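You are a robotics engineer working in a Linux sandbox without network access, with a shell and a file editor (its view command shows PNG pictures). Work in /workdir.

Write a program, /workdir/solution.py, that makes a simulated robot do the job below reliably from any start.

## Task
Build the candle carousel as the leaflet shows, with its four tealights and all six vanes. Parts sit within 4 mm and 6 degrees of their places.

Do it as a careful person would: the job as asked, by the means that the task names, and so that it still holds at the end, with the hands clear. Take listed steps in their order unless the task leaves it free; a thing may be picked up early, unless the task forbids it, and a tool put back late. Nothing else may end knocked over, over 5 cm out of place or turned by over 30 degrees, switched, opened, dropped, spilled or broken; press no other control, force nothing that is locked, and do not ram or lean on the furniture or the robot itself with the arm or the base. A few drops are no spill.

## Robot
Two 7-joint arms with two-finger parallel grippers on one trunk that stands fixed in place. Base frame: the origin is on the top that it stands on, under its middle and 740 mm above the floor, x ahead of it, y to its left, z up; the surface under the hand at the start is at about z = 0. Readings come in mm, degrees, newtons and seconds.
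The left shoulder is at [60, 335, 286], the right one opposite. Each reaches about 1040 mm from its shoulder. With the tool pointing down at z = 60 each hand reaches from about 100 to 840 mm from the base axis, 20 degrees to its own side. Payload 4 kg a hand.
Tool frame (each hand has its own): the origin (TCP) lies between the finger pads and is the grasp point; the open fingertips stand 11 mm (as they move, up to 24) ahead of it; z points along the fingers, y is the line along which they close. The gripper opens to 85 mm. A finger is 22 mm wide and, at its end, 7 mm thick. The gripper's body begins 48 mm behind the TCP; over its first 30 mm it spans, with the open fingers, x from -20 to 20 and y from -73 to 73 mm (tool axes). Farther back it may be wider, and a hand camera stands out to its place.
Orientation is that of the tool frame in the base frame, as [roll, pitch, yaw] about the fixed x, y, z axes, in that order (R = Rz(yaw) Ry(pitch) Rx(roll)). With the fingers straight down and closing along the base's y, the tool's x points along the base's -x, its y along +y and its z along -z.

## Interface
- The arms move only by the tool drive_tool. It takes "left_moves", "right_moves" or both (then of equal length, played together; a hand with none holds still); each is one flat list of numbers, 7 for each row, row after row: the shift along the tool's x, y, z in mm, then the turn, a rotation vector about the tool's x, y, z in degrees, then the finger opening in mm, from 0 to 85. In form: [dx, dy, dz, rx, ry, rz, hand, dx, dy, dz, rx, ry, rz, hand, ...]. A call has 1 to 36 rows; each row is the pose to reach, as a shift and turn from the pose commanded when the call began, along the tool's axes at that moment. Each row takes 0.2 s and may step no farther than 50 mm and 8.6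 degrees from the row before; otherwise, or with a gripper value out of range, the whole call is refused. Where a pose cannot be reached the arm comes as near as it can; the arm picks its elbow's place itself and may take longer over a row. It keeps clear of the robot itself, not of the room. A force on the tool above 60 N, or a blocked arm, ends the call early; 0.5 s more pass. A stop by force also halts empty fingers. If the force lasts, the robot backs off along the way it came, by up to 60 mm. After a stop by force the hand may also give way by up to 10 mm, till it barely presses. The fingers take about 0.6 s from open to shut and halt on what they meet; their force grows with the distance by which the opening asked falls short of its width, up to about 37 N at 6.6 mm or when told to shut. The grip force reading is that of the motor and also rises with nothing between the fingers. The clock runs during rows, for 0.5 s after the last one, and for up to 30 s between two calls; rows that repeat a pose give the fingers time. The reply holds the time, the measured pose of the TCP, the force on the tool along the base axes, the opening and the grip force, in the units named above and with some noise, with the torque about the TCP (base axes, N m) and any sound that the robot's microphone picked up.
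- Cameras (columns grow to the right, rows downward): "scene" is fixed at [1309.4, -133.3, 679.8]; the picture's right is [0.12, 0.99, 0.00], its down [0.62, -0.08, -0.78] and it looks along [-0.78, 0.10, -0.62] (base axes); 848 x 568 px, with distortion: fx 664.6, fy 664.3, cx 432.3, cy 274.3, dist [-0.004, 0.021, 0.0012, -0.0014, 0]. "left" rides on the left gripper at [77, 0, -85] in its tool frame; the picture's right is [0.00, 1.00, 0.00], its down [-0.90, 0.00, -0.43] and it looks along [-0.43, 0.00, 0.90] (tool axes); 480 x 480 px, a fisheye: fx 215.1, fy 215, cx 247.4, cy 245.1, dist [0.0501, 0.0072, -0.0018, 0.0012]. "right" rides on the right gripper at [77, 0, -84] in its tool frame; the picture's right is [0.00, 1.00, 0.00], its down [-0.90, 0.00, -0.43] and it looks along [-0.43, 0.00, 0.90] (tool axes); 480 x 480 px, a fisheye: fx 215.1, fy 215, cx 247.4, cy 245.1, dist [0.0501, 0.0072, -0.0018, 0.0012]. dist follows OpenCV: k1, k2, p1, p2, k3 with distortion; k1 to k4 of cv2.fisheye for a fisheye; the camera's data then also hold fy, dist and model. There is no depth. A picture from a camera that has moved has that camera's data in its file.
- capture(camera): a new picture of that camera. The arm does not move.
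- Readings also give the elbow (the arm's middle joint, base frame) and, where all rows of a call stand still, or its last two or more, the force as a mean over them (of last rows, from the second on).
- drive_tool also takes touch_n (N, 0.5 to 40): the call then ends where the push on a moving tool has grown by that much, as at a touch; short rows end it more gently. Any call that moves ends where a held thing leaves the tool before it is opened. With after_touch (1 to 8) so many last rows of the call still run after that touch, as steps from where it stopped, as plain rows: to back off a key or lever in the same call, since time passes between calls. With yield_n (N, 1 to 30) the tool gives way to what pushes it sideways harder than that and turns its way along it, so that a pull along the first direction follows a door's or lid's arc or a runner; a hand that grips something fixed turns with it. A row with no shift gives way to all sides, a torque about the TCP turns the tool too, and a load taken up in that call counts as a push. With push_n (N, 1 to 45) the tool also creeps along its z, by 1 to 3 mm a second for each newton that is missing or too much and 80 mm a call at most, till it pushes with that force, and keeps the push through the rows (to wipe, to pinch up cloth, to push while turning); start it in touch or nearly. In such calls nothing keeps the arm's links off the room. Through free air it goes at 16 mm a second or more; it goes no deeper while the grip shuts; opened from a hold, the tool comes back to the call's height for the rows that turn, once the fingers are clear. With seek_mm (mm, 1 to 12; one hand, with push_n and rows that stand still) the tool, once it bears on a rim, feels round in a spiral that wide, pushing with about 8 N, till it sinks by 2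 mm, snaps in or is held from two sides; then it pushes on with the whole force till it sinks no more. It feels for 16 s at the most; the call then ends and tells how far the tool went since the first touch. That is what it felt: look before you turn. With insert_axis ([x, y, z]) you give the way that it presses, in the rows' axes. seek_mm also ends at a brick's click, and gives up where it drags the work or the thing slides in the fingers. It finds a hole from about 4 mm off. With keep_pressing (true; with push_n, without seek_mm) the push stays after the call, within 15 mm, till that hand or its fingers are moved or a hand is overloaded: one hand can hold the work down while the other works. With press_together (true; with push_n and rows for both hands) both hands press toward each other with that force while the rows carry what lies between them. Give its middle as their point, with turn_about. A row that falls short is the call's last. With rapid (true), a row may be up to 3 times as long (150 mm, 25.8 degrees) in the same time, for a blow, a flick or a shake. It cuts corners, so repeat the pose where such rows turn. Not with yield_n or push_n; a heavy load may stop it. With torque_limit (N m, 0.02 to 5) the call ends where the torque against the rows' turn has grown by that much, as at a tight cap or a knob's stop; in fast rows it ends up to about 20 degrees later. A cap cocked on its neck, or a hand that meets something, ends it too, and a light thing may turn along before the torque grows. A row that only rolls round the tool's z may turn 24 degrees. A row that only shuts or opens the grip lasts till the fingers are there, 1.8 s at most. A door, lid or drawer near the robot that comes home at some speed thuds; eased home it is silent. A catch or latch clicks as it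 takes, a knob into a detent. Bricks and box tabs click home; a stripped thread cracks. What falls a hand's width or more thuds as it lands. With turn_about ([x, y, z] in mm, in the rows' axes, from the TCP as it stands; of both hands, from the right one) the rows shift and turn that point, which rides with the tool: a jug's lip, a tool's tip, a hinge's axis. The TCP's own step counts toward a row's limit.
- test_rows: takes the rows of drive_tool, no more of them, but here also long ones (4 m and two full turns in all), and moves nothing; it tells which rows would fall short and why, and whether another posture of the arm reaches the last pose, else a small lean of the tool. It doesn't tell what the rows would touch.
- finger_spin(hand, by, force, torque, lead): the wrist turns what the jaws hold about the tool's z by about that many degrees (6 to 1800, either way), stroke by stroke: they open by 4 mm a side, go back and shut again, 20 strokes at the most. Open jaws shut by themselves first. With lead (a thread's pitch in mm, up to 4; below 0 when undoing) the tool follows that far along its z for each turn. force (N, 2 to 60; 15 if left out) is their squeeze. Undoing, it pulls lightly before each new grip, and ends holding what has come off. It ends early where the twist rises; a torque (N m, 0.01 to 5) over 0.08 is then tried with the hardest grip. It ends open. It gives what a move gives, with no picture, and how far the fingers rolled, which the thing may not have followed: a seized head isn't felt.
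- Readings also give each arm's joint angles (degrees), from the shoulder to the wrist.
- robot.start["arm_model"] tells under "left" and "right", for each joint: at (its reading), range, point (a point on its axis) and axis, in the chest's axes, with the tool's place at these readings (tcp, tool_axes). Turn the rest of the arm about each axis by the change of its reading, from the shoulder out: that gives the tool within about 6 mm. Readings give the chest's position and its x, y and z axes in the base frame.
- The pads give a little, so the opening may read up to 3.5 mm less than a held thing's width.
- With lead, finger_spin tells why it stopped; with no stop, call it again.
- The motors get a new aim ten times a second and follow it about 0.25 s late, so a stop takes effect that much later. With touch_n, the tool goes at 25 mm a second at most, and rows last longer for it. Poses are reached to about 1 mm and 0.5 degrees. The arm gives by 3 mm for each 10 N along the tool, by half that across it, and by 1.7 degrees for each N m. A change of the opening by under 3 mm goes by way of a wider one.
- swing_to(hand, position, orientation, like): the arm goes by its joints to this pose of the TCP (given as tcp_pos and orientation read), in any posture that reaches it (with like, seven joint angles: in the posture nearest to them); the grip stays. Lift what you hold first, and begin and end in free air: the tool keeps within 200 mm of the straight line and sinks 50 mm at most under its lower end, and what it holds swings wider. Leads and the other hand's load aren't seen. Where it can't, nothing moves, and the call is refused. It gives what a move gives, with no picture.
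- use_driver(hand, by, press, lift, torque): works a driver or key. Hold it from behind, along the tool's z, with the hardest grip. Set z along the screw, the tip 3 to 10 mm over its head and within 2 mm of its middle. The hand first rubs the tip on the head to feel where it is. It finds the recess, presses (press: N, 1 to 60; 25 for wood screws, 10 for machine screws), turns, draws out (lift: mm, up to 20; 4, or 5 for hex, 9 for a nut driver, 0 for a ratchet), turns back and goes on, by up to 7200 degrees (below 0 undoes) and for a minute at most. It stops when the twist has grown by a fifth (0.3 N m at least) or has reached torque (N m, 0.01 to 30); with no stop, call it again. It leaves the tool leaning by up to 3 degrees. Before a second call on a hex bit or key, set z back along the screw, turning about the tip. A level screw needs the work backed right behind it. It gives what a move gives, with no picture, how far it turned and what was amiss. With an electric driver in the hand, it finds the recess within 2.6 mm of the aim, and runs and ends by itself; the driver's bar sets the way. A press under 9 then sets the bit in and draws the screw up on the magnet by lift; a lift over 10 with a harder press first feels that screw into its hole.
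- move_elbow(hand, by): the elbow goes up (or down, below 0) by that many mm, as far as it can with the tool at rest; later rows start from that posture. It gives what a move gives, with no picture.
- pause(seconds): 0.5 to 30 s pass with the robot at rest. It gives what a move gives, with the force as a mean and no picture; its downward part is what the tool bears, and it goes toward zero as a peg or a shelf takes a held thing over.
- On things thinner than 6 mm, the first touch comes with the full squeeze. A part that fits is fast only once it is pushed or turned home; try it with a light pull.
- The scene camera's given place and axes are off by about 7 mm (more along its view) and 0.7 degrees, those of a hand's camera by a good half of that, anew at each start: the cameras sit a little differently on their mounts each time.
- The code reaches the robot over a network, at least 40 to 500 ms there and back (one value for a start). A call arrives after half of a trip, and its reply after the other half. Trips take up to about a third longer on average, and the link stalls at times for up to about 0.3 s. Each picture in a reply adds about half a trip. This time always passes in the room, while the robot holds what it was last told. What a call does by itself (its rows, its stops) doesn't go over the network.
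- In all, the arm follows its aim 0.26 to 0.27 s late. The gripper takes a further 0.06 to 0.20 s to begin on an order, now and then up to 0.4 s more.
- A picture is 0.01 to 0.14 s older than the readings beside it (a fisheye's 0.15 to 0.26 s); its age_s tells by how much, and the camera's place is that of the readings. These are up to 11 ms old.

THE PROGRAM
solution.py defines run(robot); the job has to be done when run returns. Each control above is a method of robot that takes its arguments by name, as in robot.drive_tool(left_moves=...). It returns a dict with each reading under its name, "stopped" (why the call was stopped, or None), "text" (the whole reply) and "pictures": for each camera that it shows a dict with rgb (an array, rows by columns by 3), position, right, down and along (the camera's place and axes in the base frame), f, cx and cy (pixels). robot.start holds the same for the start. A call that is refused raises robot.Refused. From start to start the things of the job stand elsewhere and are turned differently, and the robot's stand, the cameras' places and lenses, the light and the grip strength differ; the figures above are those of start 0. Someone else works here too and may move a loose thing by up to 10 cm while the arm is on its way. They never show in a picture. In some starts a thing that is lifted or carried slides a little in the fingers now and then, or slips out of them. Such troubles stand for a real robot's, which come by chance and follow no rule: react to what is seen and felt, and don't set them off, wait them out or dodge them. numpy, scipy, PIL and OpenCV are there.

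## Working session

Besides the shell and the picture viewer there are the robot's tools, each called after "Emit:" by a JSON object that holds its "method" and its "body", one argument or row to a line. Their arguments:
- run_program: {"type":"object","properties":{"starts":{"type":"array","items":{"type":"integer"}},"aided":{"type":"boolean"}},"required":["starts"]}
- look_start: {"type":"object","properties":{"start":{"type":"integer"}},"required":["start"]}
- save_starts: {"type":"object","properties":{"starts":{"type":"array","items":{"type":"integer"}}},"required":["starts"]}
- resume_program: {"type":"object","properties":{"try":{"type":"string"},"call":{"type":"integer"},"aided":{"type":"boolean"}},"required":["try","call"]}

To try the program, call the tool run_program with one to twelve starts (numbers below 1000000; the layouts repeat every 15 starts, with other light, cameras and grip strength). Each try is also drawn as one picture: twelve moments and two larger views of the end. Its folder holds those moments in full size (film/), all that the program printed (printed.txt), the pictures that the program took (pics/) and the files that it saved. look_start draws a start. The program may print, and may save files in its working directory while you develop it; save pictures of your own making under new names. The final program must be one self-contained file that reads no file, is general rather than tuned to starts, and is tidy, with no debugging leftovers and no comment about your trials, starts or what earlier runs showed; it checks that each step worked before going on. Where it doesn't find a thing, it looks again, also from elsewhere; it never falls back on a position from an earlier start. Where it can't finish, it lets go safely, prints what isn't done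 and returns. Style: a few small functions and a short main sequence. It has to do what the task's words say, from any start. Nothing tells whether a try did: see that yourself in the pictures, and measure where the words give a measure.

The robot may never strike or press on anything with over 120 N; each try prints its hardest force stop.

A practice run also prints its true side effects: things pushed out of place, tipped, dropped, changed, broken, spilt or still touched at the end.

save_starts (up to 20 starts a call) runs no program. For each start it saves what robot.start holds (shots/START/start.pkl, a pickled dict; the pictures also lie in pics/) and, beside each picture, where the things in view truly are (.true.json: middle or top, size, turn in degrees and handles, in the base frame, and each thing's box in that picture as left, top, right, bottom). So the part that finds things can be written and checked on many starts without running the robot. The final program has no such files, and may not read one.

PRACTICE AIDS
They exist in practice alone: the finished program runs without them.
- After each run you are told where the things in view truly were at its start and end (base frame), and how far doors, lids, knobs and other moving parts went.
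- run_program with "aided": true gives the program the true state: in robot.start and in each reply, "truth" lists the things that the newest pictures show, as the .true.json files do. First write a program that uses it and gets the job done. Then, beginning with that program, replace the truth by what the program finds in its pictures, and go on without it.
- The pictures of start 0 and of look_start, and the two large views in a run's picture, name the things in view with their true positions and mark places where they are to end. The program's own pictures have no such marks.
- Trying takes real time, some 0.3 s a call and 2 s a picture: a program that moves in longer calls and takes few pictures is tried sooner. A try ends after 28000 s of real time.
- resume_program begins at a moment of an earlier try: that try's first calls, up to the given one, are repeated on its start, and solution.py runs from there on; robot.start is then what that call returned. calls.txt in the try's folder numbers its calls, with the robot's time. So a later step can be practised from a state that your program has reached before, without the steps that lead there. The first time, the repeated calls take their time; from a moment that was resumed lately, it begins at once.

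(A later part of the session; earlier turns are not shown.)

```bash
cd /workdir && cat src/d_arm.py
```

```text
# ------------------------------------------------------------------ arms

DOWN = pose(yaw=180, roll=180)    # fingers down, the camera looking along +x
UPPER_ARM, FOREARM, WRIST = 421, 314, 310    # the last is from the wrist to the TCP
NEAREST, FARTHEST, MOST_BEND = 268, 720, 106    # the wrist's easy range: from the shoulder, degrees


def hand_pose(x, y, z, heading, lean=0, roll=0):
    """A tool pose. With a negative lean the wrist tips over toward the camera's side."""
    return pose(x, y, z, heading, lean, roll) @ DOWN


def hand_values(T):
    return np.r_[T[:3, 3], Rotation.from_matrix((T @ DOWN)[:3, :3]).as_euler("ZYX", degrees=True)]


def viewpoint(target, heading, distance, lean=0, off_axis=0):
    """The tool pose whose camera sees the target from that far, off_axis toward the fingers."""
    angle = np.radians(25.5 + off_axis)
    back = pose(distance * np.sin(angle) - 77, 0, 85 - distance * np.cos(angle))
    return hand_pose(*target, heading, lean) @ back


class Trouble(Exception):
    """A step did not work out."""


class Arm:
    def __init__(self, robot, name, readings):
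        self.robot, self.name, self.readings = robot, name, readings
        self.side = 1 if name == "left" else -1
        model, chest = robot.start["arm_model"][name], readings["chest position"]
        self.model, self.pivots = model, np.add(model["point"], chest)
        self.shoulder = self.pivots[1]
        self.model_tool = rigid(np.add(model["tcp"], chest), Rotation.from_matrix(model["tool_axes"]).inv())
        self.goal, self.opening = self.T, 85.0
        self.mount, self.gains = np.eye(4), np.ones(3)    # corrections of the camera's place and colours
        self.other, self.tried = None, []    # the poses tried with the part in work
        self.load = self.hold = None    # the held body, posed in the tool's frame, and where it is held

    def reading(self, key):
        return self.readings[f"{self.name}_{key}"]

    @property
    def T(self):
        return pose(*self.reading("tcp_pos"), *self.reading("orientation")[::-1])

    @property
    def angles(self):
        return np.array(self.reading("joint angles"))

    @property
    def width(self):
        return self.reading("grip_width")

    @property
    def slipped(self):
        return self.load is not None and abs(self.width - self.hold.width) > 4

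    def body(self, with_camera=True):
        return Body(gripper(round(self.width), with_camera), self.T)

    def chain(self, angles):
        """The tool's pose at some joint angles, and the joints' places and axes."""
        turns = twist(np.c_[self.pivots, (angles - self.model["at"])[:, None] * self.model["axis"]])
        links = np.array(list(itertools.accumulate(turns @ pose(*-self.pivots.T), np.matmul)))
        places, ahead = apply(links, np.stack([self.pivots, self.pivots + self.model["axis"]], 1)).swapaxes(0, 1)
        return links[-1] @ self.model_tool, places, ahead - places

    def elbow(self, T):
        """Where the elbow is at its highest with the tool at this pose."""
        line = apply(T, (0, 0, -WRIST)) - self.shoulder
        length = norm(line, axis=-1, keepdims=True)
        along = np.minimum(UPPER_ARM, (UPPER_ARM ** 2 - FOREARM ** 2 + length ** 2) / (2 * length))
        up = unit(np.cross(line, np.cross((0, 0, 1), line)))
        return self.shoulder + along * unit(line) + np.sqrt(UPPER_ARM ** 2 - along ** 2) * up

    def astern(self, elbow):
        """How far the right elbow is out toward the rack that stands behind and beside it."""
        return over(((elbow - self.shoulder) @ np.c_[toward(180), toward(-115)]).max(-1), 0) * (self.side < 0)

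    def wrist(self, T):
        """The last three joint angles for a pose: the forearm's twist, the bend and the spin."""
        elbow = self.elbow(T)
        forearm = unit(apply(T, (0, 0, -WRIST)) - elbow)
        x, y, z = np.moveaxis((forearm[..., None] * T[..., :3, :3]).sum(-2), -1, 0)
        hinges = unit(np.cross(elbow - self.shoulder, forearm)) * unit(np.cross(forearm, T[..., :3, 2]))
        return np.degrees([np.arccos(hinges.sum(-1)), np.arccos(z), np.arctan2(-y, x)])

    def strain(self, T):
        """How far a pose lies outside of what the arm reaches at ease with its elbow up."""
        line, across = (apply(T, (0, 0, -WRIST)) - arm.shoulder for arm in (self, self.other))
        reach, (turn, bend, spin) = norm(line, axis=-1), self.wrist(T)
        return (self.astern(self.elbow(T)) + over(reach, FARTHEST) + over(NEAREST, reach)
                + over(170, norm(line[..., :2], axis=-1)) / 5 + over(320, norm(across[..., :2], axis=-1)) / 2
                + over(turn, 140) + 3 * over(bend, MOST_BEND) + over(25, bend) + over(abs(spin), 150) / 3)

    def repeats(self, T):
        """The cost of poses that are like those tried before."""
        changes = np.reshape(self.tried, (-1, 1, 4, 4)) - T
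        same_way = norm(changes[..., :3, :3], axis=(2, 3)) < 0.7
        return ((norm(changes[..., :3, 3], axis=2) < 60) * (25 + 50 * same_way)).sum(0)

    def winding(self, poses):
        """How far the last joint would pass its stop on the way through the poses."""
        spins = np.r_[self.side * self.angles[6], self.wrist(poses)[2]]
        return over(abs(np.unwrap(spins, period=360)[1:]), 175).max()

    def swing(self, angles):
        T = self.chain(angles)[0]
        self.readings.update(self.robot.swing_to(
            hand=self.name, position=T[:3, 3].tolist(), like=angles.tolist(),
            orientation=Rotation.from_matrix(T[:3, :3]).as_euler("xyz", degrees=True).tolist()))
        self.goal = self.T

    def untangle(self):
        """Brings a shoulder that is turned round, or a wrist that is bent backward, into the usual posture.

        The joint is straightened, its neighbours take half a turn, and it is bent the other way.
        """
        for joint, bend in ((1, 12), (5, 60)):
            if self.angles[joint] < 0 and (joint == 5 or abs(self.angles[0]) > 110):
                self.rise(over(360, self.goal[2, 3]))
                angles = self.angles
                with contextlib.suppress(self.robot.Refused):
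                    for turn, angles[joint] in ((0, -3), (180, 3), (0, bend)):
                        angles[[joint - 1, joint + 1]] = wrap(angles[[joint - 1, joint + 1]] + turn).clip(-172, 172)
                        self.swing(angles)

    def raise_elbow(self):
        elbow, best = np.array(self.reading("elbow")), self.elbow(self.T)
        if norm(elbow - best) > 45 or self.astern(elbow) > self.astern(best) + 5:
            self.readings.update(self.robot.move_elbow(hand=self.name, by=400))

    def stride(self, poses):
        """Through how many poses the arm gets before its elbow strays; it moves its joints the least."""
        angles = self.angles
        for count, T in enumerate(poses[:20]):
            for _ in range(3):
                tool, places, axes = self.chain(angles)
                effects = np.c_[np.radians(np.cross(axes, tool[:3, 3] - places)), axes]
                error = np.r_[(T - tool)[:3, 3], untwist(T @ inv(tool))[3:]]
                angles = angles + np.linalg.lstsq(effects.T, error, rcond=1e-3)[0]
            best = self.elbow(T)
            if norm(places[3] - best) > 100 or self.astern(places[3]) > self.astern(best) + 10 or angles[5] < 10:
                return max(count, 1)
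        return 20

    def rows(self, poses):
        """The moves through the poses; their turns run on past half a turn."""
        values = [np.zeros(7)]
        for T in poses:
            row = np.r_[untwist(inv(self.goal) @ T), self.opening]
            if norm(row[3:6] - values[-1][3:6]) > 180:
                row[3:6] -= 360 * unit(row[3:6])
            values.append(row)
        return {self.name + "_moves": np.ravel(values[1:]).tolist()}

    def reaches(self, poses):
        """Asks the robot whether it could run through the poses."""
        some = poses[np.linspace(0, len(poses) - 1, min(len(poses), 30)).round().astype(int)]
        try:
            return "fall short" not in self.robot.test_rows(**self.rows(some))["text"]
        except self.robot.Refused:
            return False

    def misses(self, T):
        error = untwist(inv(T) @ self.T)
        return norm(error[:3]) > 12 or norm(error[3:]) > 5

    def drive(self, poses, **options):
        """Runs through the poses. Returns False where it was stopped or fell short."""
        for part in np.array_split(poses, len(poses) // 21 + 1):
            reply = self.robot.drive_tool(**self.rows(part), **options)
            self.readings.update(reply)
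            if reply["stopped"]:
                way = unit(part[-1][:3, 3] - self.goal[:3, 3])
                self.goal = shifted(self.goal, way * (way @ (self.T - self.goal)[:3, 3]))
                if norm(untwist(inv(self.goal) @ self.T) * [1, 1, 1, 2, 2, 2]) > 5:
                    self.goal = self.T
            else:
                self.goal = self.T if self.misses(part[-1]) else part[-1]
            if self.slipped:
                raise Trouble(f"the {self.load.shape.name} slipped out of the fingers")
            if reply["stopped"] or self.misses(part[-1]):
                return False
        return True

    def move(self, T, step=10, **options):
        """A straight move from the commanded pose."""
        change = untwist(inv(self.goal) @ T)
        count = int(max(norm(change[:3]) / step, norm(change[3:]) / 2)) + 1
        return self.drive(self.goal @ twist(np.linspace(0 * change, change, count + 1)[1:]), **options)

    def rise(self, by, **options):
        return self.move(shifted(self.goal, (0, 0, by)), **options)

    def aim(self, T, point=(0, 0, 0), within=0.6, tries=4):
        """Nudges the tool till a point that rides with it is where the pose T would have it.

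        Each move ends a little off at random, so only part of an error is corrected.
        Returns False where it met something.
        """
        goal = T
        for _ in range(tries):
            if not self.move(goal, step=4, touch_n=4):
                return False
            error = apply(T, point) - apply(self.T, point)
            if norm(error[:2]) < within and abs(error[2]) < max(1, within):
                break
            goal = shifted(goal, error * (0.7 if norm(error) > 2.5 else 0.4))
        return True

    def grip(self, opening):
        self.opening = float(np.clip(opening, 0, 85))
        self.drive(self.goal[None])

    def look(self):
        picture = self.robot.capture(camera=self.name)["pictures"][self.name]
        view = View(picture, self.name, self.mount, self.gains)
        view.grippers = [self.body(False), self.other.body()]
        return view


# ------------------------------------------------------------------ the bench

class Bench:
    """The two arms and what is known of the things on the table."""

    def __init__(self, robot):
        readings = dict(robot.start)
        self.arms = self.left, self.right = Arm(robot, "left", readings), Arm(robot, "right", readings)
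        self.left.other, self.right.other = self.right, self.left
        self.columns = [Body(COLUMN, pose(*xy)) for xy in ((0, 0), *(a.shoulder[:2] for a in self.arms))]
        self.base, self.loose, self.fitted, self.holders = None, [], [], []
        self.lost = {}    # parts to be looked for, and how far they may be from their last known places
        self.rims = np.zeros((0, 3))    # spots where the table is uneven
        self.area = None    # the sides of the polygon round the things as they were laid out

    def things(self, *ignored):
        return [b for b in [self.base, *self.loose, *self.fitted] if b and b not in ignored]

    def around(self, *ignored):
        return self.things(*ignored) + self.holders + self.columns

    def placed(self, shape):
        return [b for b in self.fitted if b.shape is shape]

    def move(self, body, T):
        """Gives a body a new pose; what rides on it goes along."""
        for rider in self.fitted if body is self.base else self.placed(VANE) if body.shape is HUB else []:
            rider.T = T @ inv(body.T) @ rider.T
        body.T = T

    def lose(self, body, radius):
        self.loose = [b for b in self.loose if b is not body]
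        self.lost[body] = radius

    def mark_area(self):
        self.area = ConvexHull(np.vstack([b.points[:, :2] for b in self.things()])).equations

    def outside(self, points, behind=0):
        """How far points lie outside of the area of the parts, its back side drawn in by so much."""
        if self.area is None:
            return np.full(points.shape[:-1], np.inf)
        back = self.area[:, :2] @ unit(self.right.shoulder - self.base.middle)[:2] > 0.8
        return (points[..., :2] @ self.area[:, :2].T + self.area[:, 2] + behind * back).max(-1)

    def unknown(self, points):
        """The height up to which other things may stand; the leaflet is close behind the parts."""
        return np.clip(1.7 * (self.outside(points, 70) - 70), MAT, 280)

    def headroom(self, points, margin):
        """For each set of points, how far it is above the things within a margin of it."""
        floor = np.full(points.shape[:-1], float(MAT))
        for body in self.things() + self.holders:
            radius = norm((body.points - body.middle)[:, :2], axis=1).max()
            radius += margin if body in self.loose else min(margin, 40)
            near = norm((points - body.middle)[..., :2], axis=-1) < radius
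            floor[near] = np.maximum(floor[near], body.points[:, 2].max())
        return (points[..., 2] - floor).min(-1)

    def robot_points(self, arm):
        """Points on the columns and on the other hand."""
        return np.vstack([b.points[::8] for b in [*self.columns, arm.other.body()]])

    def obstacles(self, *ignored):
        return np.vstack([b.points[::9 if b in self.columns else 4] for b in self.around(*ignored)])


def clearance(T, opening, obstacles):
    near = obstacles[norm(obstacles - apply(T, (0, 0, -100)), axis=1) < 240]
    return gripper(round(opening)).gaps(apply(inv(T), near)).min() if len(near) else 100


def cramp(T, opening, obstacles):
    """The cost of having the hand this near to other things."""
    room = clearance(T, opening, obstacles)
    return 2 * over(20, room) + 40 * over(4, room)


def cheapest(costs, *extras):
    """The least sum, up to 1000, of a known cost and extras that are dear to work out, and its index."""
    best = (1000, np.argmin(costs))
    for i in np.argsort(costs):
        total = costs[i]
        for extra in extras:
            total += extra(i) if total < best[0] else 0
        best = min(best, (total, i))
    return best


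# ------------------------------------------------------------------ travelling

def through(rows, step):
    """Evenly spaced hand values through the given ones."""
    legs = [rows[:1]]
    for a, b in zip(rows, rows[1:]):
        count = int(np.ceil(max(norm(b[:3] - a[:3]) / step, abs(b - a)[3:].sum() / 8) - 0.01))
        legs.append(np.linspace(a, b, count + 1)[1:])
    return np.vstack(legs)


def routes(start, end, low):
    """Ways between two hand values, turning either way round: straight ones, then detours."""
    for i in itertools.count():
        goal = np.r_[end[:3], start[3] + wrap(end[3] - start[3]) + (0, 360, -360)[i % 3], end[4:]]
        shares = np.repeat([[1 / 3], [2 / 3]], 6, axis=1)
        if i >= 3:
            shares = np.sort(random.uniform(-0.3, 1.3, (2, 2)).clip(0, 1), axis=0).repeat(3, axis=1)
        rows = np.vstack([start, start + shares * (goal - start), goal])
        if i >= 3:
            rows[1:3, :2] += random.choice((0, 40, 90)) * random.normal(size=2)
            rows[1:3, 4:] *= random.choice((0, 1), (2, 1))
            rows[1:3, 4:] += random.choice((0, 0, 15)) * random.normal(size=2)
        if low:
            rows[1:3, 2] = min(start[2], goal[2])
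        yield through(rows, 35)


def lifted(bench, arm, rows, outline):
    """The way lifted over what stands near it, up first and down last."""
    points = apply(hand_pose(*rows.T), outline)
    room = np.minimum(bench.headroom(points, 45 if arm.load else 80),
                      (points[..., 2] - bench.unknown(points)).min(1))
    needs = rows[:, 2] + over(18, room)
    heights = np.minimum(np.maximum.accumulate(needs), np.maximum.accumulate(needs[::-1])[::-1])
    return through(np.vstack([rows[0], np.c_[rows[:, :2], heights, rows[:, 3:]]]), 35 if arm.load else 48)


def strain_above(bench, arm, T):
    """The arm's strain where it comes in to a pose over what stands near that."""
    lift = over(18, bench.headroom(apply(T, gripper(60).outline), 80))
    return arm.strain(shifted(T, np.multiply.outer(lift, (0, 0, 1))))


def hazard(bench, places):
    """How bad a fall from these places would be: from high up, into the carousel or off the table."""
    inward = np.clip(190 - norm((places - bench.base.middle)[:, :2], axis=1), 0, 80)
    return (places[:, 2] / 150 * (1 + inward / 40) + np.clip(bench.outside(places) + 20, 0, 80) / 25).sum()


def plan_way(bench, arm, T):
    """Poses that lead the hand to above T: short, easy on the arm and safe for its load."""
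    second = apply(arm.load.T, arm.load.shape.outline) if arm.load else gripper(round(arm.opening)).outline
    outline = np.vstack([arm.body().shape.outline, second])
    robot = cKDTree(bench.robot_points(arm))

    def rated(rows):
        poses = hand_pose(*lifted(bench, arm, rows, outline).T)
        crowd = over(45, robot.query(apply(poses, outline[::3]), distance_upper_bound=45)[0].min(1))
        stress = arm.strain(poses) + crowd
        unease = stress.max() - max(stress[0], arm.strain(T)) + 3 * arm.winding(poses)
        length = len(poses) + (hazard(bench, apply(poses, arm.load.middle)) if arm.load else 0)
        return length + 3 * over(unease, 0) + 0.2 * stress.sum(), unease, poses

    options, ways = routes(hand_values(arm.goal), hand_values(T), bool(arm.load)), []
    for count, tests, bearable in ((90 if arm.load else 3, 1, 3), (60, 3, 3), (150, 12, np.inf)):
        ways = sorted([*ways, *map(rated, itertools.islice(options, count))], key=lambda way: way[0])
        for _, unease, poses in ways[:tests]:
            if unease > bearable:
                break
            if arm.reaches(np.r_[poses, T[None]]):
                return poses
            note("way refused")  #D
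            del ways[0]
    raise Trouble(f"the {arm.name} hand finds no way")


def travel(bench, arm, T):
    """Goes to the pose over all that stands on the way, and feels its way down at the end."""
    arm.untangle()
    arm.raise_elbow()
    poses = plan_way(bench, arm, T)
    ease = untwist(inv(poses[-1]) @ poses[-2:][0])
    poses = np.r_[poses[1:-1], poses[-1] @ twist(np.outer((0.25, 0.05, 0), ease))]
    while len(poses):
        part, poses = np.split(poses, [arm.stride(poses)])
        if not arm.drive(part):
            raise Trouble(f"the {arm.name} hand was held up on its way")
        arm.raise_elbow()
    if arm.goal[2, 3] > T[2, 3] + 1 and not arm.move(T, touch_n=5):
        arm.rise(20)
        raise Trouble(f"the {arm.name} hand met something on its way down")


def retire(bench, arm):
    """Takes the hand up and aside, out of the other's way."""
    T = hand_pose(500, 290 * arm.side, 330, 70 * arm.side)
    if arm.misses(T):
        travel(bench, arm, T)
```

```bash
cd /workdir && cat src/e_work.py
```

```text
# ------------------------------------------------------------------ finding things

LAID_OUT = {TEALIGHT: pose(z=MAT), POST: pose(z=MAT), SPINDLE: pose(z=MAT + 2),
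            BRIDGE: pose(z=MAT + 12), HUB: pose(z=MAT), VANE: pose(z=MAT + 2.8, pitch=3)}
RESTS = {    # pitch and roll of the ways in which a part comes to lie
    TEALIGHT: [(0, 0), (90, 0), (180, 0)], POST: [(0, 0), (90, 0), (75, 0)], SPINDLE: [(31, 0), (45, 0), (104, 0)],
    BRIDGE: [(0, 0), (0, 90)], HUB: [(0, 0), (90, 0), (133, 0)],
    VANE: [(10, -34), (0, 133), (-8, 90), (-8, -90), (3, 0), (0, 172), (0, -62), (0, 55), (0, -135)],
}
NEARBY = 35    # how far a part may be from where it was just seen or put
COUNTS = {HUB: 1, BRIDGE: 1, SPINDLE: 1, POST: 2, TEALIGHT: 4, VANE: 6}


def rests(shape, tips=(0,)):
    """The poses of a part that lies on the table, or leans with one end on something."""
    poses = [pose(pitch=pitch + tip, roll=roll) for pitch, roll in RESTS[shape] for tip in tips]
    return [shifted(T, (0, 0, -apply(T, shape.points)[:, 2].min())) for T in poses]


def lookouts(bench, arm, point, close=False, high_enough=280):
    """Goes round a point and yields views of it, each from another side."""
    point = np.array([*point[:2], 18])
    lean, distance = (grid((35, -10, 20, 5), range(190, 400, 40)) if close else grid((20, 5, 35, -10), range(300, 430, 40))).T
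    arm.opening = 85
    for heading in bearing(arm.shoulder - point) + np.array([-60, 0, 60, 120, -120, 180]):
        poses = viewpoint(point, heading, distance, lean, -14)
        points = apply(poses, gripper(85).outline)
        floor = np.clip(bench.unknown(points), 0 if close else 190, high_enough)
        easy = arm.strain(poses) + strain_above(bench, arm, poses) < 5
        for T in poses[easy & (bench.headroom(points, 30) > 25) & (points[..., 2] > floor).all(1)]:
            if clearance(T, 85, bench.robot_points(arm)) > 40:
                try:
                    travel(bench, arm, T)
                    yield arm.look()
                except Trouble as trouble:
                    print(trouble)
                break


def in_threes(views):
    """The latest three views, each time that there is another; or the few that there are."""
    seen = []
    for view in views:
        seen.append(view)
        if len(seen) >= 3:
            yield seen[-3:]
    if 0 < len(seen) < 3:
        yield seen


def find_base(bench, arm, point, radius):
    for view in lookouts(bench, arm, point, high_enough=230):
        for base in find([view], BASE, [pose()], spots_round(point, radius), bench.loose, least=0.55, up=4):
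            note("base", [view], [base])  #D
            return base
    raise Trouble("the base is not to be seen")


def calibrate(bench, arm):
    """Finds how the camera really sits on the hand, and its colour cast, from views of the base all round."""
    views, seen, base = [], [], bench.base
    for turn, distance, lean in ((20, 220, 20), (110, 250, 0), (200, 210, 25), (285, 240, -10)):
        options = grid(span(30, 10), span(30, 5))
        poses = viewpoint(base.middle, arm.side * turn + options[:, 0], distance, lean + options[:, 1])
        costs = 5 * arm.strain(poses) + abs(options).sum(1) + 3 * over(110, poses[:, 2, 3])
        T = poses[costs.argmin()]
        travel(bench, arm, T)
        views.append(arm.look())
        seen.append(track(views[-1:], Body(BASE, base.T, (6, 6, 3, 0, 0, 2))).T[:3, 3])
    A = np.vstack([np.c_[np.eye(3), -view.T[:3, :3]] for view in views] + [3 * np.eye(6)[2:3]])
    guess = np.linalg.lstsq(A, np.r_[np.concatenate(seen), 0], rcond=None)[0]
    for view in views:
        view.T = view.T @ pose(*guess[3:])
    body = Body(BASE, pose(*guess[:2], 0, bearing(base.T[:3, 0])), (3, 3, 0.2, 0.05, 0.05, 3))
    rest = refine(views, [body], camera_give=(3, 3, 3, 0.5, 0.5, 0.5), reaches=(3, 2.5, 2, 1.5, 1.2, 1.2))
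    note("calibrate " + ppose(pose(*guess[3:]) @ rest[arm.name]), views, [body])  #D
    if body.support > 0.5:
        brown = np.median(np.vstack([view.pixels(body, BROWN) for view in views]), axis=0)
        arm.gains = arm.gains * WALNUT * brown[1] / brown
    if body.support > 0.8:
        arm.mount, base.T = arm.mount @ pose(*guess[3:]) @ rest[arm.name], body.T
    return body.support > 0.8


def rims(views, point):
    """Spots of the table round a point where all views show an edge, as at the rim of a mat."""
    spots = grid(span(300, 4), span(300, 4), [MAT / 2]) + [*point, 0]
    edges = [norm(view.at(view.grain(1.8), view.project(spots)), axis=1) for view in views]
    return spots[np.min(edges, axis=0) > 0.4]


def scan(bench, arm, shapes, point):
    """Looks round a point, from several sides, for the parts of these shapes as laid out."""
    missing = {shape: COUNTS[shape] for shape in shapes}
    for views in in_threes(lookouts(bench, arm, point, high_enough=230)):
        bench.rims = np.vstack([bench.rims, rims(views, point)])
        for shape in filter(missing.get, shapes):
            found = find(views, shape, [LAID_OUT[shape]], spots_round(point, 260), bench.around(), missing[shape],
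                         least=0.64 if shape is VANE else 0.56)
            note("scan", views, found, bench.things())  #D
            bench.loose += sorted(found, key=lambda b: norm(b.middle - arm.shoulder))
            bench.holders += [Body(HOLDERS[shape], pose(*b.T[:2, 3], 0, bearing(b.T[:3, 0])))
                              for b in found if shape in HOLDERS]
            missing[shape] -= len(found)
        if not any(missing.values()):
            return
    bench.lost.update({Body(shape, pose(*point)): 260 for shape in shapes for _ in range(missing[shape])})


def survey(bench):
    """Finds the base, calibrates both hand cameras on it and finds the parts."""
    retire(bench, bench.right)
    bench.base = find_base(bench, bench.left, (480, 0), 220)
    bench.mark_area()
    for arm, shapes, side in ((bench.left, (HUB, BRIDGE, SPINDLE, POST), (250, 220)),
                              (bench.right, (TEALIGHT, VANE), (700, -220))):
        for _ in range(3):
            if calibrate(bench, arm):
                break
            bench.base = find_base(bench, arm, bench.base.middle, 150)
        else:
            raise Trouble(f"the {arm.name} camera cannot be calibrated")
        scan(bench, arm, shapes, side)
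        bench.mark_area()


def candidates(bench, views, part, radius, close):
    """Bodies like a part that lie in any way round it; from close by, also leaning or raised."""
    shape, point, others = part.shape, part.middle, bench.around(part)
    if close:
        spots = spots_round(point, radius + norm((shape.probe - shape.middle)[:2]), (0, MAT, 18, 27))
        return find(views, shape, rests(shape, (0, -14, 14)), spots, others, 1, 0.55, up=2, rock=3)
    spots = spots_round(point, radius, [MAT / 2])
    spots = spots[bench.outside(spots) < 150]
    spots[np.min([body.gaps(spots + (0, 0, 10)) for body in others], axis=0) < 0, 2] = 21
    return find(views, shape, rests(shape), spots, others, 2, 0.42, up=2, rock=3)


def locate(bench, arm, part, radius, close):
    for views in itertools.islice(in_threes(lookouts(bench, arm, part.middle, close)), 2):
        found = candidates(bench, views, part, radius, close)
        note("locate", views, found, bench.things(part))  #D
        yield from found


def seek(bench, part):
    """Looks for a lost part from afar if need be, and then from close by while keeping clear of it."""
    arm, radius = bench.left if part.middle[1] > 0 else bench.right, bench.lost[part]
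    bench.lost[part] += 100
    retire(bench, arm.other)
    for hint in locate(bench, arm, part, radius, close=False) if radius > NEARBY else [part]:
        bench.loose.append(hint)
        found = next(locate(bench, arm, hint, NEARBY, close=True), None)
        bench.loose.remove(hint)
        if found:
            del bench.lost[part]
            bench.loose.append(found)
            return
    if radius > 300:
        del bench.lost[part]
```

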